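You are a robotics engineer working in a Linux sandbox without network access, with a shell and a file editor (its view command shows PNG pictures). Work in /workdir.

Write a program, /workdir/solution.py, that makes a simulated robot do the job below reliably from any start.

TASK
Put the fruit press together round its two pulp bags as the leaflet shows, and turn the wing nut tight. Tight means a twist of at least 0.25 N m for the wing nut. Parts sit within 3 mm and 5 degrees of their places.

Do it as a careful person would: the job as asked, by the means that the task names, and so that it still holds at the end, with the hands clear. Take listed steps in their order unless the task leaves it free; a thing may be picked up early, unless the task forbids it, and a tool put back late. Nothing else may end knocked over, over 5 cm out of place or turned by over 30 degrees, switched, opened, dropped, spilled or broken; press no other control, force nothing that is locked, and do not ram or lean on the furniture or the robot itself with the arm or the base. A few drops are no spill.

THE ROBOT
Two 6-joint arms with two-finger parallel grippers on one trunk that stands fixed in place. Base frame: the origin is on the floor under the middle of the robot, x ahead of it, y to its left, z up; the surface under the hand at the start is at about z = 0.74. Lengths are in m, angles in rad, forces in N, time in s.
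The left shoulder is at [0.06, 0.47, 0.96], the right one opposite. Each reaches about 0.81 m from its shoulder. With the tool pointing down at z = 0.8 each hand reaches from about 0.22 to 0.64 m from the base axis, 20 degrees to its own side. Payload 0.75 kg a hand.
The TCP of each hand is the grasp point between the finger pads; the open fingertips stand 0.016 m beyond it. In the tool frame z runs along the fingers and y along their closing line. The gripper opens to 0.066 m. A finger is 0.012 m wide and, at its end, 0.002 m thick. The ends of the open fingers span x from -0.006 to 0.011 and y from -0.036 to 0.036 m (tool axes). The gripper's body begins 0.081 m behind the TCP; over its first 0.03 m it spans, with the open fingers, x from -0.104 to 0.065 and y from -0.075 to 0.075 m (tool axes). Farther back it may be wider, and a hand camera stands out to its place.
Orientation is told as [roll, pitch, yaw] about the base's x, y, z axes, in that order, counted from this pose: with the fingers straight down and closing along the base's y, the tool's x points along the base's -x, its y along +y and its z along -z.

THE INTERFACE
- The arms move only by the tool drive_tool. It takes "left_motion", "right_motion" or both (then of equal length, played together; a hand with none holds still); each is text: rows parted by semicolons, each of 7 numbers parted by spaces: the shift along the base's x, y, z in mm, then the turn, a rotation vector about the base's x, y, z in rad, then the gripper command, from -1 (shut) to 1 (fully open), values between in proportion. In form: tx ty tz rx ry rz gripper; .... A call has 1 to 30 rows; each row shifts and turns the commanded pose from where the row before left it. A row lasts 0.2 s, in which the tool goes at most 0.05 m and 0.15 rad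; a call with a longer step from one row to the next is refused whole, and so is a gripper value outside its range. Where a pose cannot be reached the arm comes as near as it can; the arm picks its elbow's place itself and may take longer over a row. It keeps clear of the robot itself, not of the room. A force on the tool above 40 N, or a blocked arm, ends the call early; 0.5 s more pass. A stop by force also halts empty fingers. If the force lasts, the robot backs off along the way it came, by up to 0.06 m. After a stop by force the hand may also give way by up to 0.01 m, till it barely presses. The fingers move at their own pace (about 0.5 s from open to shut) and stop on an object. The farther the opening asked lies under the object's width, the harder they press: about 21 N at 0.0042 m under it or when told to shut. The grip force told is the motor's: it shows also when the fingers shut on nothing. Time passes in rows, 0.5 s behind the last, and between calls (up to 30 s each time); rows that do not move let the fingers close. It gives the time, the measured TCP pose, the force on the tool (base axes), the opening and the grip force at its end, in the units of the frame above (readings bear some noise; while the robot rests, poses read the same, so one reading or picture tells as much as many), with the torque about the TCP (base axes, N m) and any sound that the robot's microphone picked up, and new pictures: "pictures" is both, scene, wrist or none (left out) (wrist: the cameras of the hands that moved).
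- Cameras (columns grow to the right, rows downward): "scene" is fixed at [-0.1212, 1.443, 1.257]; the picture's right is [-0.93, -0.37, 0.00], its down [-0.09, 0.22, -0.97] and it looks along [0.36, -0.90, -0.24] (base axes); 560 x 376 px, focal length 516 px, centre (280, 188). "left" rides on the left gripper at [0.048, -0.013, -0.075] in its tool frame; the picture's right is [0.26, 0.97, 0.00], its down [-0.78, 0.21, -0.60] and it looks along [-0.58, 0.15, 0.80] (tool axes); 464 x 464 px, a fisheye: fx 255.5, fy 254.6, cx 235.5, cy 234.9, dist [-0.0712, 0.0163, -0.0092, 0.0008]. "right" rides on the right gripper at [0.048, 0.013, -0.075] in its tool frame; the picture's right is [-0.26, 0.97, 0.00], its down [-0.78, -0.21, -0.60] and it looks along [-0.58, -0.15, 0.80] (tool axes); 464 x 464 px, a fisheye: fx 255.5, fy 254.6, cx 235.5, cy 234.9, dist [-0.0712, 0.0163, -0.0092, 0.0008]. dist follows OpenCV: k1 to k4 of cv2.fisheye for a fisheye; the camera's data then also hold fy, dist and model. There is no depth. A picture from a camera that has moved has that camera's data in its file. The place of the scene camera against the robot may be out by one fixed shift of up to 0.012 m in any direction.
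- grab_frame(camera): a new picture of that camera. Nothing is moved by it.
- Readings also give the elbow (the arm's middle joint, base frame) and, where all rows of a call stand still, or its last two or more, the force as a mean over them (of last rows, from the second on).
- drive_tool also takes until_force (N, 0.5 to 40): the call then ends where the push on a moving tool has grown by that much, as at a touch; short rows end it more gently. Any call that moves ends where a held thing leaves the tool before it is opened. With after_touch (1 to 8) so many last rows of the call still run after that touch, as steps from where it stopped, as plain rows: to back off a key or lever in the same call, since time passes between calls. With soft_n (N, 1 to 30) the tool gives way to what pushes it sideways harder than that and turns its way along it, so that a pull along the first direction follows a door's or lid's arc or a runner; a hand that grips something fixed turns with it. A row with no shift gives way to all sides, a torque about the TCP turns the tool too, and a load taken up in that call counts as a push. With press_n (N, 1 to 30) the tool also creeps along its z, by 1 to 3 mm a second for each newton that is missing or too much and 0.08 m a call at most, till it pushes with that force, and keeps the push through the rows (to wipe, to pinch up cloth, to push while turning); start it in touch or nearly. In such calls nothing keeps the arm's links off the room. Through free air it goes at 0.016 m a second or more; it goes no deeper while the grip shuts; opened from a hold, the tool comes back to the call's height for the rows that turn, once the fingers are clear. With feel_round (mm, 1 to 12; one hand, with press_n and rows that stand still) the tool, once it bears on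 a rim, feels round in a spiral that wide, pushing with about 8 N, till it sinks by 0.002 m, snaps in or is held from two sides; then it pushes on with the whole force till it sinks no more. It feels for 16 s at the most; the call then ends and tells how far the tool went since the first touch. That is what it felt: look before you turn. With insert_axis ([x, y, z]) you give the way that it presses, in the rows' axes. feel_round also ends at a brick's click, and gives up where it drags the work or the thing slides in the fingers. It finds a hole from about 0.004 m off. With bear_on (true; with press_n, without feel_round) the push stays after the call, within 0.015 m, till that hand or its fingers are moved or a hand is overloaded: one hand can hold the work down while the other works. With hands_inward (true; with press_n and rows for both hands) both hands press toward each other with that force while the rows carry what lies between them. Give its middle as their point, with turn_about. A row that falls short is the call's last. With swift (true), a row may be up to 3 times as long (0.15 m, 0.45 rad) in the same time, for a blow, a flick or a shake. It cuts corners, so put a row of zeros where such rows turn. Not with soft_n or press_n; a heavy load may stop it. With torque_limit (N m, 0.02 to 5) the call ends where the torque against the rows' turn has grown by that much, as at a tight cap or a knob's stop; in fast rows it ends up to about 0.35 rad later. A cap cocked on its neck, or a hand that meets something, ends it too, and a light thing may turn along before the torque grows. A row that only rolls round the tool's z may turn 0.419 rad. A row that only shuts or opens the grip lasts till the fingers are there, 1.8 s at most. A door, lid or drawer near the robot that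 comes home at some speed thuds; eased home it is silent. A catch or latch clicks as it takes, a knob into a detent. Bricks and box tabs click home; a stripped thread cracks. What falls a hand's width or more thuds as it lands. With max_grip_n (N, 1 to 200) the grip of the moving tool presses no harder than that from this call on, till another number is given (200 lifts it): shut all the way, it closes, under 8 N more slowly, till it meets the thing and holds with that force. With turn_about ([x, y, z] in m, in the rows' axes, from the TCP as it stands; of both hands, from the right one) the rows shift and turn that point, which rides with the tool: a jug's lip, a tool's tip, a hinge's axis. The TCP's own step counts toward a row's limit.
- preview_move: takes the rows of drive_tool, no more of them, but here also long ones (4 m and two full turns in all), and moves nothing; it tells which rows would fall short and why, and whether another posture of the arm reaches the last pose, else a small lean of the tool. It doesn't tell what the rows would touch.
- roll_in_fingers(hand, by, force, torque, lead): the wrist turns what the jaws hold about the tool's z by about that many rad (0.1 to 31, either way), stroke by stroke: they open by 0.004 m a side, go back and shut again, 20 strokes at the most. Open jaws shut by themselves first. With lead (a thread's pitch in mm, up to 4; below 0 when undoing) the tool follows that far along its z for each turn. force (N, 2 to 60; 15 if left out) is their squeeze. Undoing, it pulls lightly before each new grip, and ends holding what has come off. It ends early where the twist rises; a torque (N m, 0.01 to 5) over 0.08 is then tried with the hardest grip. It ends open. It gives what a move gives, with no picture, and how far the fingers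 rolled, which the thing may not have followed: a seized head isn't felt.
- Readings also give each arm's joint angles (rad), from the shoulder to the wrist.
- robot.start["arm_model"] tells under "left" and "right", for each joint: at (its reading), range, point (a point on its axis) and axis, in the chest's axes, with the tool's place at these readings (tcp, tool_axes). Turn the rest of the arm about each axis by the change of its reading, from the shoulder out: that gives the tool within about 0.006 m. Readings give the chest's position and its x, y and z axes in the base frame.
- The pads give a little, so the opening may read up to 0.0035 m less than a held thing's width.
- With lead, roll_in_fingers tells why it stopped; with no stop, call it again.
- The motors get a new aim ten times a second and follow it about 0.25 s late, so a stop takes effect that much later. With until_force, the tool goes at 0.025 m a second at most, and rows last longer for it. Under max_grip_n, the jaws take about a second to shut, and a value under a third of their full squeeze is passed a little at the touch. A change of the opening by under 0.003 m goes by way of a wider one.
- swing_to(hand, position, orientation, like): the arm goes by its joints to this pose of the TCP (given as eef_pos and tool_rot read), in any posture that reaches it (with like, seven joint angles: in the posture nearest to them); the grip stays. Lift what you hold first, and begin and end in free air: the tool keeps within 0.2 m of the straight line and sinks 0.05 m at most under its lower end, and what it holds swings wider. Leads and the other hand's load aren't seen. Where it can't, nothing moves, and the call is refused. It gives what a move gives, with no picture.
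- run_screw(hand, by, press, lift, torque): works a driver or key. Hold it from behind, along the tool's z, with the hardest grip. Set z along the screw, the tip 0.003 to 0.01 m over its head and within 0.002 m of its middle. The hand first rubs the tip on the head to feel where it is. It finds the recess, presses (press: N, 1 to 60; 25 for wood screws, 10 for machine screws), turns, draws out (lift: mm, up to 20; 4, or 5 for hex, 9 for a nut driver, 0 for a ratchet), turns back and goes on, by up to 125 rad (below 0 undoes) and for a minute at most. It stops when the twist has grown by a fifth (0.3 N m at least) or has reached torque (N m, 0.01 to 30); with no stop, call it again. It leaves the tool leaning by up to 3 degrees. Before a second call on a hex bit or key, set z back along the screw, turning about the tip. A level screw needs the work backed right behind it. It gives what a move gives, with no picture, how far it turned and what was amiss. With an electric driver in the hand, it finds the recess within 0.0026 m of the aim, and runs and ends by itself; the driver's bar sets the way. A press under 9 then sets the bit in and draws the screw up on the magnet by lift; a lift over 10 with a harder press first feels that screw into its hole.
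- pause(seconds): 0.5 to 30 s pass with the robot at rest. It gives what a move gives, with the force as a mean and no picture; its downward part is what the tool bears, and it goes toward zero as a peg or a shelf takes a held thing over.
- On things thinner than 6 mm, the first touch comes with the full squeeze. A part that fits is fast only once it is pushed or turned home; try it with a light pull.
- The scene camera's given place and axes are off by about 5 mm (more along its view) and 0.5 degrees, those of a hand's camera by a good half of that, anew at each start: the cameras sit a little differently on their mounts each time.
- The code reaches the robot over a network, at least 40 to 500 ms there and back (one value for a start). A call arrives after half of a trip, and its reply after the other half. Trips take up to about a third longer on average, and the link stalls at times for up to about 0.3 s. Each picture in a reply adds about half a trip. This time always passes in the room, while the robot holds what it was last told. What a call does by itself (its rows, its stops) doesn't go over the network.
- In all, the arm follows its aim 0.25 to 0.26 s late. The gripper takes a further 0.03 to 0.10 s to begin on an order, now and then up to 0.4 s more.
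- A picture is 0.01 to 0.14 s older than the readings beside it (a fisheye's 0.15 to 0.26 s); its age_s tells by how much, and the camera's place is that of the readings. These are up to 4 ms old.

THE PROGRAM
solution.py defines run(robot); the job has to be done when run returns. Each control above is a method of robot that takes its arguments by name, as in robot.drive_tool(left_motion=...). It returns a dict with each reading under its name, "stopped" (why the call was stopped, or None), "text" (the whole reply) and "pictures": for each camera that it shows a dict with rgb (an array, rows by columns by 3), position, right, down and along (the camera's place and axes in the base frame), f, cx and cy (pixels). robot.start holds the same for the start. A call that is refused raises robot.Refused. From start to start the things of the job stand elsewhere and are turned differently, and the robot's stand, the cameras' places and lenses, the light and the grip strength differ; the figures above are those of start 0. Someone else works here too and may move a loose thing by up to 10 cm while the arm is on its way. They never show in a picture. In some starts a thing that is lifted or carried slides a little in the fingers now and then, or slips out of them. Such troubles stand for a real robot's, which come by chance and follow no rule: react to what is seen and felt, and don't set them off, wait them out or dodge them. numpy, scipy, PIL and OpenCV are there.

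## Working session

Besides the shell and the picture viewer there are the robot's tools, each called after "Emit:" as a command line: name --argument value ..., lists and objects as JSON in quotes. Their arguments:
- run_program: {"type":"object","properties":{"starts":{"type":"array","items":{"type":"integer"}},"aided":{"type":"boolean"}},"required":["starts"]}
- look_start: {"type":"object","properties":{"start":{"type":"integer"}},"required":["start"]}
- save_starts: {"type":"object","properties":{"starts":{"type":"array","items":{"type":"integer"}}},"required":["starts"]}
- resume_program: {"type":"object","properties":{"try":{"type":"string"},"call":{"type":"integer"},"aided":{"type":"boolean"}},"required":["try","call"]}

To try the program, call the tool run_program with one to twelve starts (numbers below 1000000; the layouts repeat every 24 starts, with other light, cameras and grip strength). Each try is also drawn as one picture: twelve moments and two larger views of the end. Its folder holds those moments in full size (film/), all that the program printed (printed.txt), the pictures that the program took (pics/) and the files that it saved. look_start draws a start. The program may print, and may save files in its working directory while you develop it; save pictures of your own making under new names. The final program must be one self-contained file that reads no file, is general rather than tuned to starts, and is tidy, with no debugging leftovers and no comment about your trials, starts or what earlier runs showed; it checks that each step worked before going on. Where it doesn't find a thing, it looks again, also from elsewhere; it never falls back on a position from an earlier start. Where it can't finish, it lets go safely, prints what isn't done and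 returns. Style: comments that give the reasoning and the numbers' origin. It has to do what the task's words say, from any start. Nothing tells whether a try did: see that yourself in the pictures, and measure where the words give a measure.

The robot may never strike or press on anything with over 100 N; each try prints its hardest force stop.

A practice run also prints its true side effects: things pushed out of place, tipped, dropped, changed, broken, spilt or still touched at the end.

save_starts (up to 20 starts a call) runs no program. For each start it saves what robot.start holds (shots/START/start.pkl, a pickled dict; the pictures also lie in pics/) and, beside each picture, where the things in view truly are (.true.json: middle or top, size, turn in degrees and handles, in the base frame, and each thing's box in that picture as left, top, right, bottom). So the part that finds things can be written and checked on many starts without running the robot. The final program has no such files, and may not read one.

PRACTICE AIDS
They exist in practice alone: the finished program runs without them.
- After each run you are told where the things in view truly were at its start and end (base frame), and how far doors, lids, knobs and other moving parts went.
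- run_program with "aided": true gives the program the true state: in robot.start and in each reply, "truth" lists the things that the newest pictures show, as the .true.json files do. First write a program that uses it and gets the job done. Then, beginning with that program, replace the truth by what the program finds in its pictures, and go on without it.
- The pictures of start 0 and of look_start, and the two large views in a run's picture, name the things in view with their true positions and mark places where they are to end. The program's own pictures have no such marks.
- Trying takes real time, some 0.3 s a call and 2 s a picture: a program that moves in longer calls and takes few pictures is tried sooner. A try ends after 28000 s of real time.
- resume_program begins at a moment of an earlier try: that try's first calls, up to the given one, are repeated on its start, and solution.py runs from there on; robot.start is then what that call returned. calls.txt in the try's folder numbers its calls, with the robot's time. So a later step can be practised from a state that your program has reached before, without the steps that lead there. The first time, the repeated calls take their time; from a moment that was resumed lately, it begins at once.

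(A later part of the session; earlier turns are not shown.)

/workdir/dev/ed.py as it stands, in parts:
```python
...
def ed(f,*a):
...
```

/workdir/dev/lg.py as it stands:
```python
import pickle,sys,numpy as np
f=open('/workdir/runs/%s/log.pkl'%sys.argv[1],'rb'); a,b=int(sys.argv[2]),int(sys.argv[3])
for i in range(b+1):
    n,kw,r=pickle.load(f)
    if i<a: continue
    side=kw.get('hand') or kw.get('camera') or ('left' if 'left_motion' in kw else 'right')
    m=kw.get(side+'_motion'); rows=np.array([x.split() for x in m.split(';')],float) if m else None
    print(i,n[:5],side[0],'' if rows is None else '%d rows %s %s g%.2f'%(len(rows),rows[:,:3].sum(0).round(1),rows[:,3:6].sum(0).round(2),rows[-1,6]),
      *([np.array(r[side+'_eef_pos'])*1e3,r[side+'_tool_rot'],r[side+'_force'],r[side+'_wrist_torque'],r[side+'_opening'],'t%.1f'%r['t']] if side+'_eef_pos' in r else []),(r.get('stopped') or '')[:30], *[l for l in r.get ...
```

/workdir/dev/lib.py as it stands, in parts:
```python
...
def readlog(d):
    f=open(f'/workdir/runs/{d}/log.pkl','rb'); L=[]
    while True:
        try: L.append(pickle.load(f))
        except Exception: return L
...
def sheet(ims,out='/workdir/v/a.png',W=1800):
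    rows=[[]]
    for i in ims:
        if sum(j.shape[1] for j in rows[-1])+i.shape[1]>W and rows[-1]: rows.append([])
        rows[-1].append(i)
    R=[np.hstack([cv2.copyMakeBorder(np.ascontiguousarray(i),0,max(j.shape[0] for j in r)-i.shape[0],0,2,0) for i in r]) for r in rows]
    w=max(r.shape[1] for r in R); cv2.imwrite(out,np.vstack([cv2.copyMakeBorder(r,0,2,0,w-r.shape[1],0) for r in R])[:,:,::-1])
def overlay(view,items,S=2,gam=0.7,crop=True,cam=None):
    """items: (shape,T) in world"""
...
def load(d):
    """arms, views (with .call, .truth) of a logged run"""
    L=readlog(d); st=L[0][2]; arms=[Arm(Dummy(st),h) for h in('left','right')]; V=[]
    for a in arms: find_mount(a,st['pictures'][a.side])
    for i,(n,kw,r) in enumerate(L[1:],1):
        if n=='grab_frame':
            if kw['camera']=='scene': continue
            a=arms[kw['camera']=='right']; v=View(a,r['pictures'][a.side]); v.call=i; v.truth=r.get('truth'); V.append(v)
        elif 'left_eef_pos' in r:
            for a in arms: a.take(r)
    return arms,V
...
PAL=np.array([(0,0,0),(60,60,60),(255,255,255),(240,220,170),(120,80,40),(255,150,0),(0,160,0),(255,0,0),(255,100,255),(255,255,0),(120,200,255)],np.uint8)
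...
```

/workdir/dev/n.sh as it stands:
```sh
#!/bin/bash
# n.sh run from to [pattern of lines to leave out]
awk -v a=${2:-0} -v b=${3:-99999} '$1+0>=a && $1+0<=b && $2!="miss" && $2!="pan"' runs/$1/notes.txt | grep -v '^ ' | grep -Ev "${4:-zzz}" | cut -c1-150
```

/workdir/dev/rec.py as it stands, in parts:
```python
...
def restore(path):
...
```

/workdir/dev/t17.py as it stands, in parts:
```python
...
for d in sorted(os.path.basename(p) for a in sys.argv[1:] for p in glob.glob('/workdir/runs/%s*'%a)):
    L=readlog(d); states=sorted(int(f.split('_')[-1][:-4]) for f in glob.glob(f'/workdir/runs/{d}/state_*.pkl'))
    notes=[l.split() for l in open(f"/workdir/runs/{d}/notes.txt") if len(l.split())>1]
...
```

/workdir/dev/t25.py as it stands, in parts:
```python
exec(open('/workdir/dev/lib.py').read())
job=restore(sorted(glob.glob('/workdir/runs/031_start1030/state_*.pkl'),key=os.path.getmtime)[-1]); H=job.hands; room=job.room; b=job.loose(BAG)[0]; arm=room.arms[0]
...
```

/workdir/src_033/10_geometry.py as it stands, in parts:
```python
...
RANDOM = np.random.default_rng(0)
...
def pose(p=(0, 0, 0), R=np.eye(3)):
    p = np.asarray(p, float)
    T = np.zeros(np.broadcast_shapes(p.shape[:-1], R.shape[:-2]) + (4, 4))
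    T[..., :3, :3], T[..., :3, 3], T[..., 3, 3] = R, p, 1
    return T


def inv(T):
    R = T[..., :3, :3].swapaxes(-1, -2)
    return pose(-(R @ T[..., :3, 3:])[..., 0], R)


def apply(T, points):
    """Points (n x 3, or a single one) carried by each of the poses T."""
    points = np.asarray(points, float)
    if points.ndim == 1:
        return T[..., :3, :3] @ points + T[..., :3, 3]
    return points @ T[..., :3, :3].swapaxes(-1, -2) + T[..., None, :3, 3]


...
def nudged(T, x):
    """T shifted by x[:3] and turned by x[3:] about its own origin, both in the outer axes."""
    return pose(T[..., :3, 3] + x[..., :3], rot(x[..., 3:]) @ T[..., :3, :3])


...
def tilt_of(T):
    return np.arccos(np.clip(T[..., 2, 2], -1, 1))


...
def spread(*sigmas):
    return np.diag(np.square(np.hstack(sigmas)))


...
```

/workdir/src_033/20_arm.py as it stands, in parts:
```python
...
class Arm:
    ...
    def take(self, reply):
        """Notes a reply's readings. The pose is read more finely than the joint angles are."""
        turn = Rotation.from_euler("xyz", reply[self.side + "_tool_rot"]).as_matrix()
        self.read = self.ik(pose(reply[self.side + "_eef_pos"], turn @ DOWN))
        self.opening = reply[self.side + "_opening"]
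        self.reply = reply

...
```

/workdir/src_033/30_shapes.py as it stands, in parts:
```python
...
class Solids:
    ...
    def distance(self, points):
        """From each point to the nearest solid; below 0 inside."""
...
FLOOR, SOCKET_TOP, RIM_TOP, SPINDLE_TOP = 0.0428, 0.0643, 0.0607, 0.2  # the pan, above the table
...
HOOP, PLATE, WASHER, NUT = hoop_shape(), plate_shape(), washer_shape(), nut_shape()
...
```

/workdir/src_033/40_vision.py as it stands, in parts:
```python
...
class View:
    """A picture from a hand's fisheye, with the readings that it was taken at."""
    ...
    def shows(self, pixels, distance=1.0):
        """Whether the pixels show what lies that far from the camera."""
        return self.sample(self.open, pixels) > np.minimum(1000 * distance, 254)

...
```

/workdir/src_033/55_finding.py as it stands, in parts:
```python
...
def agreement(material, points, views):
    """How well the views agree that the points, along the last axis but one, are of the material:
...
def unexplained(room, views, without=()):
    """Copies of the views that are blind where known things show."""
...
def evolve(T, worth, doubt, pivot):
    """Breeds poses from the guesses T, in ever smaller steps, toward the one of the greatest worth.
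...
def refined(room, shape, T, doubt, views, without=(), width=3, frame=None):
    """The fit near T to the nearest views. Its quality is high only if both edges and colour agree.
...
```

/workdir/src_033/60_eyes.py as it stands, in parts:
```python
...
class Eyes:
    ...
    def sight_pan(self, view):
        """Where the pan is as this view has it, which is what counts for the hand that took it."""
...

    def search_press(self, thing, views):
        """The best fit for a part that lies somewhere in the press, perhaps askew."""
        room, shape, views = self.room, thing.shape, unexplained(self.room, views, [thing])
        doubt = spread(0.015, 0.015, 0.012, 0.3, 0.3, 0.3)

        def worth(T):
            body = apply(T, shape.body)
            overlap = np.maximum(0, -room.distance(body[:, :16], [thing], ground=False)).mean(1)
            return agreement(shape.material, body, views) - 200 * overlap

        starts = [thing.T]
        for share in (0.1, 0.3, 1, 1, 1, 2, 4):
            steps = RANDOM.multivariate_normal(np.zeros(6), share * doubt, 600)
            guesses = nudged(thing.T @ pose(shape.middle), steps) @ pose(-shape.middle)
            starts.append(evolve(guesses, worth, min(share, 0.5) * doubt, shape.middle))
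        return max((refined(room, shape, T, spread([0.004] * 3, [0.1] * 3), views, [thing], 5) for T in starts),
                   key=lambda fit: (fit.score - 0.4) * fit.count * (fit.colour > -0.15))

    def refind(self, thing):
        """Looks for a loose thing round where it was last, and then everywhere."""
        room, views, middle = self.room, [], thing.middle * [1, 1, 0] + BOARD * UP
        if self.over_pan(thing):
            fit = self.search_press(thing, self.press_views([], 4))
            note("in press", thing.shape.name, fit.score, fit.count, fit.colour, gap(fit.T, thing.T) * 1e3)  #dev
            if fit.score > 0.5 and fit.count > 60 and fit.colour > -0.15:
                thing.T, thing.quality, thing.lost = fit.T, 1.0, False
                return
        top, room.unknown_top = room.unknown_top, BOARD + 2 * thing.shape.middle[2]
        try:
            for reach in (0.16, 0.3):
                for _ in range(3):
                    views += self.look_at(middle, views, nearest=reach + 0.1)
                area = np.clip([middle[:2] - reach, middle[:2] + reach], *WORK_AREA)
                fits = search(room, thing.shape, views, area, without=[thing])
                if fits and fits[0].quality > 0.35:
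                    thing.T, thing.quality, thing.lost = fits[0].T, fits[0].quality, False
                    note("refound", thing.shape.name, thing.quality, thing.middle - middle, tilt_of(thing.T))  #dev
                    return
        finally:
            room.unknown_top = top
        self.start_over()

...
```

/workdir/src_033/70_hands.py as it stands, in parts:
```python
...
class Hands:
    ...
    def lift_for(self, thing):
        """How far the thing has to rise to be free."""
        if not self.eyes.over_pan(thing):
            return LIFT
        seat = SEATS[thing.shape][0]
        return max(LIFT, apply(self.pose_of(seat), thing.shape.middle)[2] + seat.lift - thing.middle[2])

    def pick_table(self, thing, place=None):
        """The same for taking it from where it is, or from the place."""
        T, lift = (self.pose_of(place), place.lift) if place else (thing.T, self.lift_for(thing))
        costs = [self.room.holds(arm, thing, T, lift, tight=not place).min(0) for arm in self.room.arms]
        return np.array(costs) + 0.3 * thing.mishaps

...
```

```bash
cd /workdir; python dev/lg.py 033_start1038 655 676 | cut -c1-220; cat > dev/t28.py <<'E'
exec(open('/workdir/dev/lib.py').read())
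d=sys.argv[1]; a,b=int(sys.argv[2]),int(sys.argv[3]); f=open(f'/workdir/runs/{d}/log.pkl','rb'); ims=[]
for k in range(b+1):
    nm,kw,r=pickle.load(f)
    if k>=a and nm=='grab_frame':
        im=np.ascontiguousarray(r['pictures'][kw['camera']]['rgb']).copy(); cv2.putText(im,str(k),(2,12),0,.45,(255,255,0)); ims.append(im)
sheet(ims)
E
python dev/t28.py 033_start1038 656 676; cat dev/lib.py | head -60
```

```text
655 drive r 1 rows [0. 0. 0.] [0. 0. 0.] g-1.00 [ 571.9 -400.2  791.6] [0.03, -0.194, 0.134] [-3.2, -0.1, 3.0] [0.07, -0.23, 0.1] 0.0075 t1023.6 
656 drive r 7 rows [ 6.2  1.2 61.8] [ 0.01 -0.03  0.  ] g-1.00 [ 568.2 -400.2  831.9] [0.033, -0.175, 0.14] [-0.2, -0.2, -7.0] [-0.09, -0.12, -0.02] 0.0075 t1025.6 
657 grab_ r  
658 drive r 4 rows [ 5.6  0.7 50.7] [ 0.01 -0.09 -0.  ] g-1.00 [ 579.2 -400.4  884.8] [0.025, -0.277, 0.14] [8.2, 0.2, -4.7] [-0.17, 0.06, -0.03] 0.0075 t1027.9 
659 drive r 11 rows [-179.7  170.2  115.4] [-0.01  0.13 -0.31] g-1.00 [ 412.  -235.4 1009. ] [-0.007, -0.185, -0.185] [7.3, 1.6, -2.2] [-0.08, -0.11, 0.03] 0.0083 t1030.9 
660 drive r 7 rows [-40.3  42.8 -69. ] [-0.02  0.01 -0.01] g-1.00 [ 386.1 -208.1  976.5] [-0.014, -0.178, -0.175] [-0.6, -0.1, -4.1] [0.04, -0.05, -0.11] 0.0 t1032.3 stopped in row 5 (right hand):
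661 drive r 2 rows [0. 0. 0.] [0. 0. 0.] g-1.00 [ 386.7 -208.8  977.2] [-0.012, -0.176, -0.176] [-0.8, 0.0, -5.1] [0.04, -0.12, -0.04] 0.0 t1033.3 
662 drive r 1 rows [0. 0. 0.] [0. 0. 0.] g-0.64 [ 386.5 -209.1  977.3] [-0.014, -0.176, -0.177] [-0.8, -0.6, -0.1] [0.1, -0.05, 0.0] 0.012 t1034.8 
663 drive r 5 rows [-0.8 -0.1 51.9] [ 0.01 -0.01  0.01] g-0.64 [ 387.3 -207.8 1029.1] [0.005, -0.187, -0.176] [-0.8, 0.2, -5.1] [0.06, -0.1, -0.06] 0.012 t1036.4 
664 swing r  [ 386.9 -207.6 1029.2] [0.005, -0.185, -0.176] [0.3, 0.3, -1.8] [-0.03, -0.05, -0.04] 0.012 t1037.2 
665 drive r 9 rows [ -2.5  67.2 -26.8] [0.16 0.43 0.59] g-0.64 [ 381.7 -140.7 1004.1] [0.209, 0.211, 0.427] [-9.6, -7.2, -3.0] [0.0, -0.15, -0.08] 0.012 t1039.7 
666 drive r 1 rows [0. 0. 0.] [0. 0. 0.] g1.00 [ 381.4 -140.9 1004.2] [0.211, 0.213, 0.427] [-0.1, -0.8, -0.8] [-0.11, 0.04, 0.02] 0.066 t1041.7 
667 grab_ r  
668 drive r 16 rows [-51.2  63.7  -7.6] [-0.26 -0.48 -1.55] g1.00 [336.  -77.  989.3] [0.145, -0.173, -1.183] [6.9, 11.2, 1.4] [-0.13, 0.12, 0.04] 0.066 t1046.0 
669 grab_ r  
670 drive r 30 rows [ 68.  -62.1   4. ] [-0.29  0.39  3.85] g1.00 [ 400.1 -138.1  999.4] [0.007, -0.028, 2.707] [-2.8, -1.3, -1.0] [-0.02, -0.09, -0.11] 0.066 t1052.9 
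671 drive r 3 rows [ 2.1 -2.2  0.4] [0.01 0.   0.13] g1.00 [ 401.6 -140.6  999.5] [0.002, -0.037, 2.841] [-4.2, -3.2, -1.1] [0.01, -0.08, -0.07] 0.066 t1054.1 
672 grab_ r  
673 drive r 23 rows [-111.8  -31.3    0.9] [ 0.86  0.18 -2.67] g1.00 [ 294.4 -173.3 1003.3] [0.382, -0.337, -0.028] [4.7, 5.0, 1.5] [-0.11, 0.08, 0.06] 0.066 t1059.7 
674 drive r 5 rows [  2.2  -0.2 -37.7] [-0.02  0.01 -0.01] g1.00 [ 293.5 -173.8  969.8] [0.381, -0.332, -0.028] [1.8, 0.0, 4.2] [-0.12, 0.1, 0.04] 0.066 t1061.3 
675 grab_ r  
676 drive r 24 rows [139.9 -81.8 219.6] [ 1.06  1.34 -1.92] g1.00 [ 433.5 -253.7 1182.1] [-0.616, 0.686, -2.634] [-6.9, -1.1, -5.0] [-0.12, -0.15, -0.01] 0.066 t1068.8 
import glob,pickle,sys,time,json,os
for _f in sorted(glob.glob('/workdir/src/*.py')): exec(compile(open(_f).read(),_f,'exec'))
exec(compile(open('/workdir/dev/rec.py').read(),'rec.py','exec'))
np.set_printoptions(suppress=True,linewidth=190,precision=4)
def readlog(d):
    f=open(f'/workdir/runs/{d}/log.pkl','rb'); L=[]
    while True:
        try: L.append(pickle.load(f))
        except Exception: return L
class Dummy:
    def __init__(s,start): s.start=start
def sheet(ims,out='/workdir/v/a.png',W=1800):
    rows=[[]]
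    for i in ims:
        if sum(j.shape[1] for j in rows[-1])+i.shape[1]>W and rows[-1]: rows.append([])
        rows[-1].append(i)
    R=[np.hstack([cv2.copyMakeBorder(np.ascontiguousarray(i),0,max(j.shape[0] for j in r)-i.shape[0],0,2,0) for i in r]) for r in rows]
    w=max(r.shape[1] for r in R); cv2.imwrite(out,np.vstack([cv2.copyMakeBorder(r,0,2,0,w-r.shape[1],0) for r in R])[:,:,::-1])
def overlay(view,items,S=2,gam=0.7,crop=True,cam=None):
    """items: (shape,T) in world"""
    im=cv2.resize((255*(view.image/255.)**gam).astype(np.uint8),None,fx=S,fy=S,interpolation=cv2.INTER_CUBIC); U=[np.zeros((0,2))]
    for sh,T in items:
        s=Sight(view,view.camera if cam is None else cam,Solids()); u=(s.pixels(apply(T,s.visible(sh,T)[:,0]))+.5)*S-.5; U.append(u)
        for p in u: cv2.circle(im,(int(p[0]*16),int(p[1]*16)),14,(0,255,255),-1,cv2.LINE_AA,4)
    U=np.vstack(U)
    if crop and len(U):
        U=np.clip(U,0,464*S); lo=np.maximum(U.min(0)-25,0).astype(int); hi=(U.max(0)+25).astype(int); im=im[lo[1]:hi[1],lo[0]:hi[0]]
    return np.ascontiguousarray(im[::-1,::-1])
def tune(fn,par,groups,widths=(3,2,2,1.5,1.5,1,1,.8,.8),pd=.003,verbose=True):
    """groups: [[sights,T,doubt]]; fits shape parameters (dict) and poses together"""
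    keys=list(par); p0=np.array([par[k] for k in keys],float); p=p0.copy(); n=len(keys); T0=[g[1] for g in groups]
    for width in widths:
        shapes=[fn(**dict(zip(keys,p+1e-5*e))) for e in np.vstack([np.zeros(n),np.eye(n)])]; data=[]
        for sights,T,doubt in groups:
            F=[]
            for s in sights:
                eye=apply(inv(T),s.eye); O=[sh.outline(eye) for sh in shapes]; e=O[0]; W=apply(T,e[:,0])
                ok=s.view.shows(s.pixels(W))&~shapes[0].solids.hide(eye,e[:,0])&~s.screens.hide(s.eye,W,skin=-.0005)
                if ok.sum()<5: continue
                J,wh,st=s.measure(e[ok],T,max(3,int(2.5*width)),shapes[0].plain and shapes[0].material)
                Jp=np.stack([(((o[ok,0]-e[ok,0])/1e-5@T[:3,:3].T)*J[:,:3]).sum(1) for o in O[1:]],1)
                F.append((J,Jp,wh,st))
            data.append([np.concatenate(x) for x in zip(*F)] if F else None)
        dp=np.zeros(n); X=np.zeros((len(groups),6))
        for it in range(5):
            H=np.eye(n)/pd**2; g=-(p+dp-p0)/pd**2; keep=[]
            for i,(d,(sg,T,doubt)) in enumerate(zip(data,groups)):
                if d is None: keep.append(None); continue
                J,Jp,wh,st=d; off=wh-(J@X[i]+Jp@dp)[:,None]; pull=st**2*np.exp(-.5*(off/width)**2); tot=pull.sum(1); w=tot/(tot+.003)/width**2; r=(pull*off).sum(1)/(tot+1e-12)
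                P=np.linalg.inv(doubt); A=J.T@(J*w[:,None])+P; B=J.T@(Jp*w[:,None]); a=J.T@(w*r)-P@(gap(T,T0[i])+X[i]); Ai=np.linalg.inv(A)
                H+=Jp.T@(Jp*w[:,None])-B.T@Ai@B; g+=Jp.T@(w*r)-B.T@Ai@a; keep.append((Ai,B,a))
            st_=np.linalg.solve(H,g); dp+=st_
            for i,k in enumerate(keep):
                if k: X[i]+=k[0]@(k[2]-k[1]@st_)
        p+=dp
        for i,g_ in enumerate(groups): g_[1]=nudged(g_[1],X[i])
    if verbose: print(' '.join('%s=%.4f(%.1f)'%(k,v,s*1e3) for k,v,s in zip(keys,p,np.sqrt(np.diag(np.linalg.inv(H))))))
    return dict(zip(keys,p))
def load(d):
    """arms, views (with .call, .truth) of a logged run"""
```

View /workdir/v/a.png

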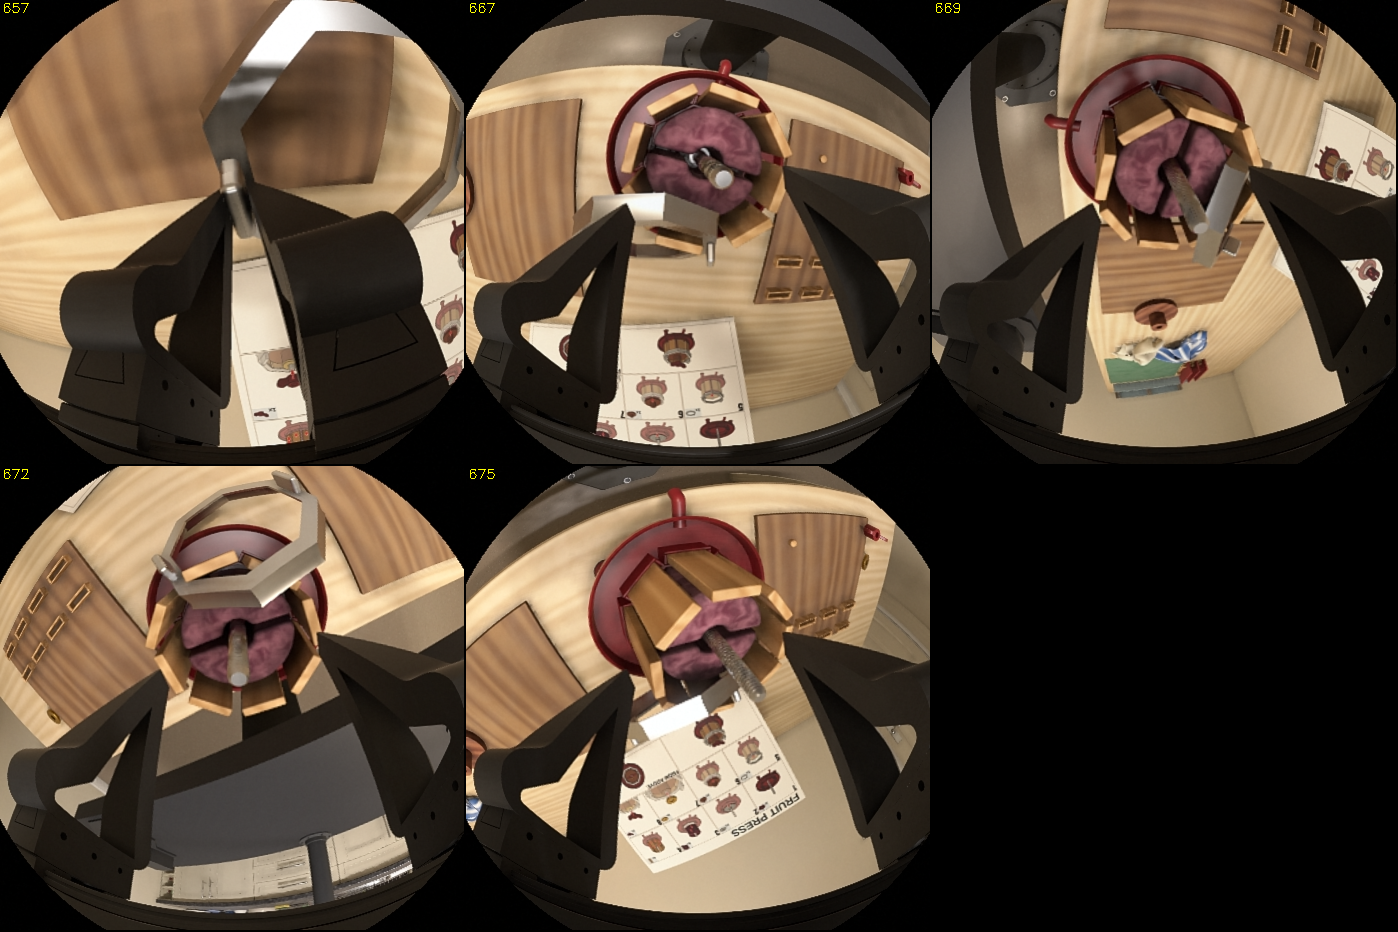

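```bash
cd /workdir; grep -n "s.pinch((0, side \* 0.065" src_026/30* src_030/30* src/30*; cat > dev/t29.py <<'E'
import glob,pickle,re,os
for d in sorted(glob.glob('/workdir/runs/03[013]_*')):
    L=open(d+'/notes.txt').read().splitlines(); spans=[]
    for i,l in enumerate(L):
        if 'pick basket hoop' in l:
            a=int(l.split()[0]); e=next((m for m in L[i+1:] if 'checkpoint' in m or 'TROUBLE' in m or ' pick ' in m or ' sits' in m),None)
            sh=next((m for m in L[i+1:] if ' shut ' in m),''); spans.append((a,int(e.split()[0]),l.split()[4:6],e.split(None,1)[1][:40],sh.split('[')[1].split()[2] if sh else ''))
    if not spans: continue
    f=open(d+'/log.pkl','rb'); op={}
    for k in range(spans[-1][1]+1):
        nm,kw,r=pickle.load(f)
        if nm=='drive_tool':
            s='left' if 'left_motion' in kw else 'right'
            if kw[s+'_motion'].split()[-1].startswith('-1.0'): op[k]=r[s+'_opening']
    for a,b,g,e,z in spans: print(d[-13:],g,z,' '.join('%d'%round(op[k]*1e4) for k in op if a<=k<=b)[:60],'|',e)
E
timeout 200 python dev/t29.py
```

```text
src_026/30_shapes.py:254:        s.pinch((0, side * 0.065, 0.032), 0, 0.006, (0, 12, 24, 36, 45))
src_030/30_shapes.py:264:        s.pinch((0, side * 0.065, 0.032), 0, 0.006, (0, 12, 24, 36, 45))
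src/30_shapes.py:264:        s.pinch((0, side * 0.065, 0.0345), 0, 0.006, (0, 12, 24, 36, 45))
030_start1014 ['right', '3'] -0.3 75 75 75 75 75 75 75 75 75 75 75 75 | sits basket hoop 0.757 371 [0.2 -0.4 -0.
030_start1015 ['right', '3'] 0.3 76 76 76 76 76 76 76 76 76 76 76 76 76 76 | sits basket hoop 0.801 315 [1.2 -0.1 -0.
030_start1016 ['right', '18'] 0.8 75 75 75 75 75 75 75 75 75 75 | sits basket hoop 0.683 287 [-0.0 0.7 -0.
030_start1017 ['right', '21'] 0.6 120 | TROUBLE the basket hoop was missed by th
030_start1017 ['right', '18'] 0.4 76 76 76 76 76 76 76 76 76 76 76 76 76 76 76 | sits basket hoop 0.626 287 [1.6 2.1 -0.1
030_start1017 ['left', '18'] -0.7 76 76 76 76 76 76 76 76 76 76 | sits basket hoop 0.715 352 [1.0 1.5 -1.8
030_start1018 ['right', '3'] -0.4 76 76 76 76 76 76 76 76 76 76 76 76 | sits basket hoop 0.701 374 [-0.5 -1.8 -1
030_start1019 ['right', '3'] 2.3 75 75 75 75 75 75 75 75 75 75 75 75 75 | sits basket hoop 0.767 351 [0.3 -0.9 -0.
030_start1022 ['right', '21'] 1.9 121 | TROUBLE the basket hoop was missed by th
030_start1022 ['right', '24'] 1.9 121 | TROUBLE the basket hoop was missed by th
030_start1022 ['right', '21'] 1.8 121 | TROUBLE the basket hoop was missed by th
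030_start1022 ['right', '18'] 0.6 76 76 76 76 76 76 76 76 76 76 76 76 | sits basket hoop 0.62 301 [0.4 1.9 -0.2 
030_start1023 ['right', '21'] -0.1 75 75 75 75 75 75 75 75 75 75 75 75 75 75 | sits basket hoop 0.746 359 [1.2 0.9 -0.8
031_start1024 ['right', '3'] 0.7 76 76 76 76 76 76 76 76 | sits basket hoop 0.778 332 [-0.1 -1.2 -0
031_start1025 ['right', '3'] -0.1 74 0 | TROUBLE the basket hoop slipped out of t
031_start1025 ['right', '18'] -0.4 74 74 74 74 74 74 74 74 74 74 74 74 | sits basket hoop 0.694 329 [1.7 0.2 -0.2
031_start1026 ['right', '3'] 0.7 75 75 75 75 75 75 75 75 75 | sits basket hoop 0.66 348 [0.1 -1.1 -1.0
031_start1027 ['right', '21'] 0.8 76 76 76 76 76 76 76 76 76 | sits basket hoop 0.715 383 [-0.2 0.9 -1.
031_start1028 ['right', '3'] 0.3 76 0 | TROUBLE the basket hoop slipped out of t
031_start1028 ['right', '18'] -0.2 76 76 76 76 76 76 76 76 76 76 76 | sits basket hoop 0.756 368 [0.8 0.5 -0.2
031_start1029 ['right', '3'] -0.3 75 75 75 75 75 75 75 75 75 75 75 75 | sits basket hoop 0.662 373 [0.7 -2.5 -0.
031_start1029 ['right', '18'] 0.6 75 75 75 75 75 75 75 75 75 | sits basket hoop 0.791 380 [-0.4 0.3 -0.
031_start1031 ['right', '27'] -1.1 74 74 74 74 74 74 74 74 74 74 74 74 74 74 | sits basket hoop 0.7 339 [1.5 0.4 -0.8 -
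031_start1032 ['right', '3'] 0.0 74 74 74 74 74 74 74 74 | sits basket hoop 0.756 363 [-0.4 -0.8 -0
031_start1033 ['right', '3'] 0.3 75 75 75 75 75 75 75 75 75 | sits basket hoop 0.691 357 [1.3 -1.1 -1.
033_start1034 ['right', '18'] 0.6  | TROUBLE the basket hoop is not where it 
033_start1034 ['right', '21'] 0.6 75 75 75 75 75 75 75 75 75 75 75 75 | sits basket hoop 0.57 340 [-0.0 0.6 0.0 
033_start1035 ['right', '21'] 1.1 75 75 75 75 75 75 75 75 75 75 75 75 75 75 75 75 75 | sits basket hoop 0.752 386 [1.3 0.6 -0.7
033_start1036 ['right', '3'] 0.5  | TROUBLE the basket hoop is not where it 
033_start1036 ['right', '18'] 0.5 76 76 76 76 76 76 76 76 76 76 76 76 | sits basket hoop 0.7 353 [0.3 0.7 -0.2 1
033_start1037 ['right', '3'] 1.0 76 76 76 76 76 76 76 76 76 76 76 | sits basket hoop 0.697 375 [0.6 -0.4 -0.
033_start1038 ['right', '3'] -0.2 75 75 0 | TROUBLE the basket hoop slipped out of t
033_start1038 ['right', '18'] 0.2 75 75 75 83 0 | TROUBLE the basket hoop slipped out of t
033_start1039 ['right', '3'] -0.2 76 76 76 76 76 76 76 76 76 | sits basket hoop 0.771 351 [0.2 -1.2 -0.
033_start1040 ['right', '18'] 0.7 78 78 78 78 78 78 78 78 78 78 78 78 78 78 78 78 78 | sits basket hoop 0.7 359 [-0.4 2.1 -0.7 
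033_start1041 ['right', '21'] -0.6 76 76 76 76 76 76 76 76 76 76 76 76 76 | sits basket hoop 0.721 370 [0.6 1.4 -0.8
033_start1042 ['right', '3'] -0.8 75 75 75 75 75 75 75 75 75 75 75 | sits basket hoop 0.715 380 [0.4 -0.4 -0.
033_start1043 ['right', '3'] 0.2 75 75 75 75 75 75 75 75 75 75 75 | sits basket hoop 0.735 392 [0.1 -0.8 -0.
```

```bash
cd /workdir; sed -n 60,100p dev/lib.py; grep -h "in press" runs/03*/notes.txt runs/02[6-9]*/notes.txt | cut -c1-120; python dev/lg.py 033_start1035 110 123 | cut -c1-200; dev/n.sh 033_start1035 700 930 'held|down|aside|sits|stroke|nut' | head -40
```

```text
    """arms, views (with .call, .truth) of a logged run"""
    L=readlog(d); st=L[0][2]; arms=[Arm(Dummy(st),h) for h in('left','right')]; V=[]
    for a in arms: find_mount(a,st['pictures'][a.side])
    for i,(n,kw,r) in enumerate(L[1:],1):
        if n=='grab_frame':
            if kw['camera']=='scene': continue
            a=arms[kw['camera']=='right']; v=View(a,r['pictures'][a.side]); v.call=i; v.truth=r.get('truth'); V.append(v)
        elif 'left_eef_pos' in r:
            for a in arms: a.take(r)
    return arms,V
SH={s.name:s for s in (SCREEN,BAG,STAVE,HOOP,PLATE,WASHER,NUT)}; SH['press pan']=PAN
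def true_pose(t):
    """(shape, level pose) from a truth entry; the tilt's direction is not told"""
    s=SH[t['name']]; yaw=(t['yaw']+{PAN:-90,BAG:90,STAVE:90,HOOP:-90}.get(s,0))*DEG
    c={PAN:(.0155,0,.1),BAG:(.0275,0,.04),STAVE:(0,0,.055),HOOP:(0,0,.0205),SCREEN:(0,0,.011),PLATE:(0,0,.025),WASHER:(0,0,.003),NUT:(0,0,.018)}[s]
    return s,pose(np.array(t['centre'])-rz(yaw)@c,rz(yaw))
def truth_of(k):
    T={}
    for f in ('scene','left','right'):
        for t in json.load(open(f'/workdir/shots/{k%24}/pics/000_{f}.true.json'))['things']:
            if t['name'] in SH: T[(t['name'],*t['centre'])]=t
    return list(T.values())
def labelled(k,LAB={}):
    if not LAB: LAB.update(pickle.load(open('/workdir/dev/lab.pkl','rb')))
    arms,V=load(f'012_start{k}')
    for a,(o,m) in zip(arms,LAB[k]['cal']): a.offset,a.mount=o,m
    S=dict(SH,pan=PAN)
    return arms,V,[Thing(S[n],T) for n,T,e,t in LAB[k]['things']]
PAL=np.array([(0,0,0),(60,60,60),(255,255,255),(240,220,170),(120,80,40),(255,150,0),(0,160,0),(255,0,0),(255,100,255),(255,255,0),(120,200,255)],np.uint8)
def culprit(room,arm,q):
    b,r=arm_balls(arm,q,max(arm.opening,arm.grip)); n=len(b); w=()
    if arm.load: b=np.vstack([b,apply(arm.fk(q)@arm.load[1],arm.load[0].shape.skin)]); r=np.r_[r,np.zeros(len(b)-n)]; w=[arm.load[0]]
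    d=room.distance(b,w)-r; i=d.argmin(); o=min((t for t in room.things if t not in w),key=lambda t:t.shape.bulk.distance(apply(inv(t.T),b[i:i+1]))[0])
    return '%.1fmm %s%d at %s near %s'%(d[i]*1e3,'load' if i>=n else 'ball',i,b[i].round(3),o.shape.name)
class Replay:
    """plays a run's logged replies back, from call n on"""
    def __init__(s,d,n):
        s.L=readlog(d); s.first=int(open(f'/workdir/runs/{d}/notes.txt').read().split()[0]) if s.L[0][2].get('t',0)>1 else 0
        s.start=s.L[0][2]; s.n=n; s.t=0; s.o=sys.stdout; s.Refused=KeyError; Rec.me=s
    def __getattr__(s,name):
        def call(**kw):
288 in press pulp bag 0.679 301 0.779 [2.0 1.2 -0.5 10.6 -9.0 -58.6]
675 in press basket hoop 0.273 587 -0.238 [2.9 1.3 -1.7 19.1 -48.4 70.8]
355 in press pulp bag 0.639 289 0.873 [-1.2 0.0 -2.1 -21.2 11.7 3.5]
549 in press stave 0.214 206 -0.361 [-9.3 10.3 4.0 121.9 75.9 73.8]
402 in press stave 0.808 209 -0.0859 [3.2 -14.8 2.8 -187.0 -47.3 26.5]
527 in press stave 0.322 168 0.315 [-28.8 -17.2 -6.8 172.9 286.5 -217.4]
302 in press pulp bag 0.758 315 0.848 [0.1 -2.5 -0.8 -9.6 2.6 -23.2]
416 in press stave 0.128 114 -0.546 [1.1 5.0 -0.9 -49.2 -3.6 -54.8]
286 in press pulp bag 0.734 315 0.757 [1.0 -0.1 -0.3 -17.2 -8.8 12.1]
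417 in press stave 0.234 155 -0.426 [4.9 -2.7 12.3 -39.1 -7.7 -10.0]
920 in press stave 0.732 181 0.7 [0.6 0.1 -1.7 -3.6 -4.1 -8.5]
110 grab_ l  
111 drive l 6 rows [  32.4 -115.2 -113.9] [-0.2  -0.19 -0.26] g1.00 [422.9  11.7 883.6] [0.295, -0.016, -2.576] [-8.2, 8.9, -0.4] [0.1, -0.02, 0.06] 0.066 t251.9 
112 drive l 5 rows [ -0.3   4.1 -35.3] [0.01 0.01 0.01] g1.00 [426.2   7.4 861. ] [0.321, -0.012, -2.578] [5.1, -7.6, 5.8] [0.85, 0.53, -0.03] 0.066 t253.9 
113 grab_ l  
114 drive l 1 rows [0. 0. 0.] [0. 0. 0.] g-0.27 [426.1   7.5 860.7] [0.321, -0.012, -2.578] [1.4, -1.5, 5.0] [0.78, 0.63, -0.03] 0.024 t255.9 
115 drive l 4 rows [ -2.6   5.  -31.1] [ 0.02  0.01 -0.  ] g-0.27 [425.5   7.  839. ] [0.319, -0.002, -2.587] [6.5, -10.1, 9.2] [1.6, 1.04, -0.14] 0.024 t257.6 
116 drive l 2 rows [-1.2  6.5 -7.6] [0.02 0.02 0.01] g-0.27 [425.1   7.9 837.6] [0.314, 0.0, -2.588] [10.5, -13.4, 11.6] [2.12, 1.57, -0.19] 0.024 t259.0 
117 drive l 2 rows [-1.5  2.7 -4.3] [0.01 0.01 0.  ] g-0.27 [425.1   8.4 837.3] [0.311, 0.0, -2.588] [10.0, -14.9, 14.4] [2.58, 1.61, -0.34] 0.024 t260.3 
118 drive l 2 rows [-2.7  0.8 -3.5] [ 0.01  0.01 -0.  ] g-0.27 [424.3   9.4 835.5] [0.304, -0.002, -2.588] [11.5, -14.8, 13.9] [2.67, 1.77, -0.34] 0.024 t261.6 
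119 drive l 2 rows [-0.7  1.6 -2.6] [0.01 0.01 0.  ] g-0.27 [424.1  11.  833.4] [0.295, 0.002, -2.588] [14.0, -19.4, 13.9] [2.67, 1.77, -0.39] 0.024 t263.0 
120 drive l 3 rows [  0.9  -0.7 -23.6] [-0. -0.  0.] g-0.27 [423.    8.8 823.9] [0.294, 0.002, -2.588] [-0.1, -0.4, -4.9] [0.26, 0.2, -0.07] 0.024 t264.4 stopped in row 3 (left hand): 
121 drive l 2 rows [0. 0. 0.] [0. 0. 0.] g-0.27 [423.    8.7 824. ] [0.294, 0.002, -2.588] [-1.7, 0.5, -3.4] [-0.08, -0.03, 0.01] 0.024 t265.7 
122 drive l 1 rows [0. 0. 0.] [0. 0. 0.] g0.09 [423.1   8.6 824. ] [0.295, 0.002, -2.588] [4.1, -8.3, -1.4] [0.31, 0.2, 0.0] 0.0359 t267.1 
123 drive l 6 rows [ 0.3 -0.9 54.9] [-0.01 -0.01 -0.  ] g0.09 [421.9   9.  862. ] [0.283, 0.0, -2.595] [4.1, -4.9, -9.3] [-0.06, -0.02, -0.09] 0.0359 t269.2 
928 checkpoint end t 1769.3 cpu 80.7 MB 269
```

```bash
cd /workdir; cat > dev/t30.py <<'E'
exec(open('/workdir/dev/lib.py').read())
def press_case(d,state,last):
    job=restore(f'/workdir/runs/{d}/state_{state}.pkl'); arms={a.side:a for a in job.room.arms}; f=open(f'/workdir/runs/{d}/log.pkl','rb'); V=[]; e=job.eyes
    first=int(open(f'/workdir/runs/{d}/notes.txt').read().split()[0]) if 'resumed' in open(f'/workdir/runs/{d}/notes.txt').readline() else 0
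    for k in range(first,last+1):
        nm,kw,r=pickle.load(f)
        if k<=state: continue
        if nm=='grab_frame':
            v=View(arms[kw['camera']],r['pictures'][kw['camera']]); p=e.sight_pan(v); v.pan=None if p is None else inv(v.camera)@p; V.append(v)
        elif 'left_eef_pos' in r:
            for a in arms.values(): a.take(r)
    V=[v for v in V if v.pan is not None]
    for v in V: v.trim=v.trim@inv(v.camera)@e.pan.T@inv(v.pan)
    return job,V,[t for t in job.room.things if t.lost][0]
if __name__=='__main__':
    job,V,th=press_case('033_start1038',663,675)
    print(th.middle,job.eyes.pan.T[:3,3],len(V))
    sheet([PAL[v.labels] for v in V])
E
python dev/t30.py
```

```text
pan 0.749 226 [0.0 0.1 -0.3 2.1 0.1 -27.6]
pan 0.818 334 [0.6 -0.6 0.0 -0.4 -1.7 22.7]
pan 0.582 243 [-0.0 0.6 -0.4 0.9 -0.4 3.1]
pan 0.75 344 [0.1 0.3 -0.0 2.6 -4.1 0.0]
[ 0.4001 -0.1425  0.9557] [ 0.3804 -0.1216  0.7408] 4
```

View /workdir/v/a.png

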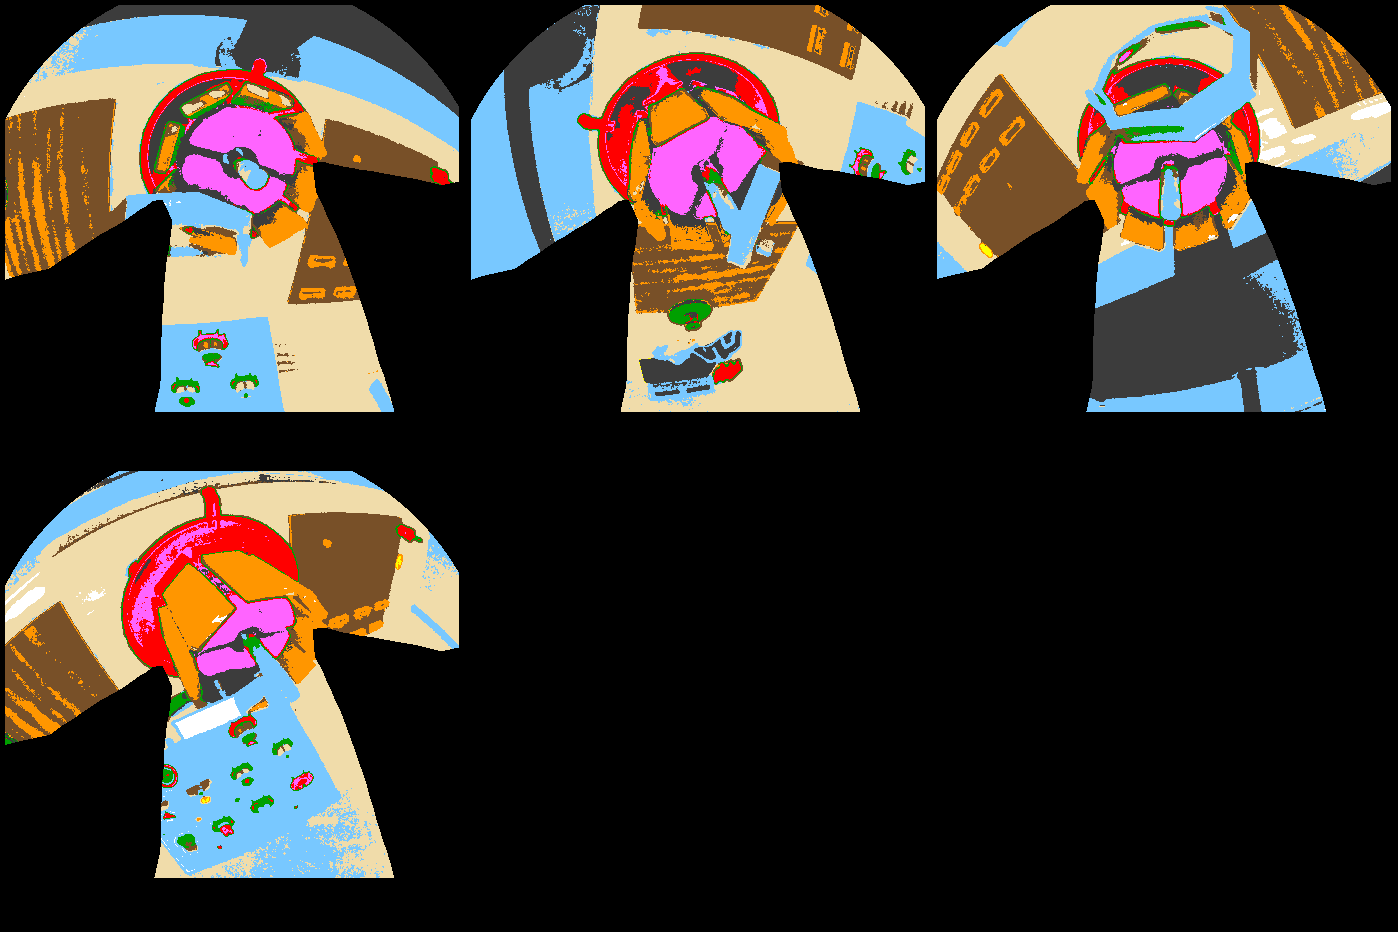

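```bash
cd /workdir; python - <<'E'
exec(open('dev/ed.py').read())
s=open('src/60_eyes.py').read()
a=s.index("    def search_press(self, thing, views):"); b=s.index("    def refind(self, thing):")
s=s[:a]+'''    def search_press(self, thing, views):
        """The best fit for a part that lies in the press or leans on it: near its last pose, or, if it
        has fallen, in any attitude that puts some of it where its colour shows."""
        room, shape, views = self.room, thing.shape, unexplained(self.room, views, [thing])
        doubt = spread(0.015, 0.015, 0.012, 0.3, 0.3, 0.3)

        def worth(T):
            body = apply(T, shape.body)
            overlap = np.maximum(0, -room.distance(body[:, :16], [thing], ground=False)).mean(1)
            return agreement(shape.material, body, views) - 200 * overlap

        def best_fit(starts):
            return max((refined(room, shape, T, spread([0.004] * 3, [0.1] * 3), views, [thing], 5) for T in starts),
                       key=lambda fit: (fit.score - 0.4) * fit.count * (fit.colour > -0.15))

        starts = [thing.T]
        for share in (0.1, 0.3, 1, 1, 2, 4):
            steps = RANDOM.multivariate_normal(np.zeros(6), share * doubt, 600)
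            guesses = nudged(thing.T @ pose(shape.middle), steps) @ pose(-shape.middle)
            starts.append(evolve(guesses, worth, min(share, 0.5) * doubt, shape.middle))
        spots = self.pan.T[:3, 3] + RANDOM.uniform((-0.15, -0.15, 0), (0.15, 0.15, SPINDLE_TOP), (60000, 3))
        spots = spots[np.argsort(-agreement(shape.material, spots[:, None], views))[:1500]]
        R = Rotation.from_quat(RANDOM.normal(size=(60000, 4))).as_matrix()
        guesses = pose(RANDOM.choice(spots, len(R)) - np.einsum("nij,nj->ni", R, RANDOM.choice(shape.body, len(R))), R)
        guesses = guesses[np.argsort(-agreement(shape.material, apply(guesses, shape.body[:16]), views))[:3000]]
        guesses = guesses[np.argsort(-worth(guesses))]
        starts += [evolve(guesses[first::12][:25], worth, doubt / 2, shape.middle) for first in range(12)]
        fit = best_fit(T @ turn for T in starts for turn in shape.nearly_alike)
        for share in (0.1, 0.02):  # edges draw a fit in from a few pixels only, so its neighbours are tried too
            steps = RANDOM.multivariate_normal(np.zeros(6), share * doubt, 12)
            around = nudged(fit.T @ pose(shape.middle), steps) @ pose(-shape.middle)
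            fit = best_fit([*(fit.T @ shape.nearly_alike), *around])
        return fit

'''+s[b:]
open('src/60_eyes.py','w').write(s)
E
grep -n "in press" runs/03*/notes.txt runs/02[6-9]*/notes.txt | cut -c1-100
cat > dev/t31.py <<'E'
exec(open('/workdir/dev/t30.py').read().split("if __name__")[0])
ims=[]; say=note; note=lambda *a:0
for c in sys.argv[1:]:
    d,n=c.split(':'); n=int(n); st=max(s for s in (int(f.split('_')[-1][:-4]) for f in glob.glob(f'/workdir/runs/{d}/state_*.pkl')) if s<n)
    try: job,V,th=press_case(d,st,n)
    except Exception as e: print(d,repr(e)); continue
    for k in range(3 if th.shape is HOOP else 2):
        t=time.time(); fit=job.eyes.search_press(th,V); say(d,th.shape.name,fit.score,fit.count,fit.colour,apply(fit.T,th.shape.middle),tilt_of(fit.T),time.time()-t)
    th.T=fit.T; say('  picks',job.hands.pick_table(th).min(1),job.hands.lift_for(th))
    ims+=[overlay(v,[(th.shape,fit.T)],.95,crop=False) for v in V[:4]]
sheet(ims)
E
python dev/t31.py 033_start1038:675
```

```text
runs/033_start1037/notes.txt:182:288 in press pulp bag 0.679 301 0.779 [2.0 1.2 -0.5 10.6 -9.0 -58.6
runs/033_start1038/notes.txt:527:675 in press basket hoop 0.273 587 -0.238 [2.9 1.3 -1.7 19.1 -48.4 
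runs/027_start266/notes.txt:274:355 in press pulp bag 0.639 289 0.873 [-1.2 0.0 -2.1 -21.2 11.7 3.5]
runs/027_start267/notes.txt:460:549 in press stave 0.214 206 -0.361 [-9.3 10.3 4.0 121.9 75.9 73.8]
runs/027_start268/notes.txt:304:402 in press stave 0.808 209 -0.0859 [3.2 -14.8 2.8 -187.0 -47.3 26.
runs/027_start268/notes.txt:424:527 in press stave 0.322 168 0.315 [-28.8 -17.2 -6.8 172.9 286.5 -21
runs/027_start271/notes.txt:211:302 in press pulp bag 0.758 315 0.848 [0.1 -2.5 -0.8 -9.6 2.6 -23.2]
runs/027_start276/notes.txt:314:416 in press stave 0.128 114 -0.546 [1.1 5.0 -0.9 -49.2 -3.6 -54.8]
runs/027_start277/notes.txt:205:286 in press pulp bag 0.734 315 0.757 [1.0 -0.1 -0.3 -17.2 -8.8 12.1
runs/028_start283/notes.txt:352:417 in press stave 0.234 155 -0.426 [4.9 -2.7 12.3 -39.1 -7.7 -10.0]
runs/028_start301/notes.txt:805:920 in press stave 0.732 181 0.7 [0.6 0.1 -1.7 -3.6 -4.1 -8.5]
033_start1038 basket hoop 0.296 587 -0.227 [0.396 -0.139 0.955] 0.0767 8.5
033_start1038 basket hoop 0.296 587 -0.227 [0.396 -0.139 0.955] 0.0767 8.4
033_start1038 basket hoop 0.435 507 -0.145 [0.242 -0.253 0.680] 1.8 8.0
  picks [inf inf] 0.045
```

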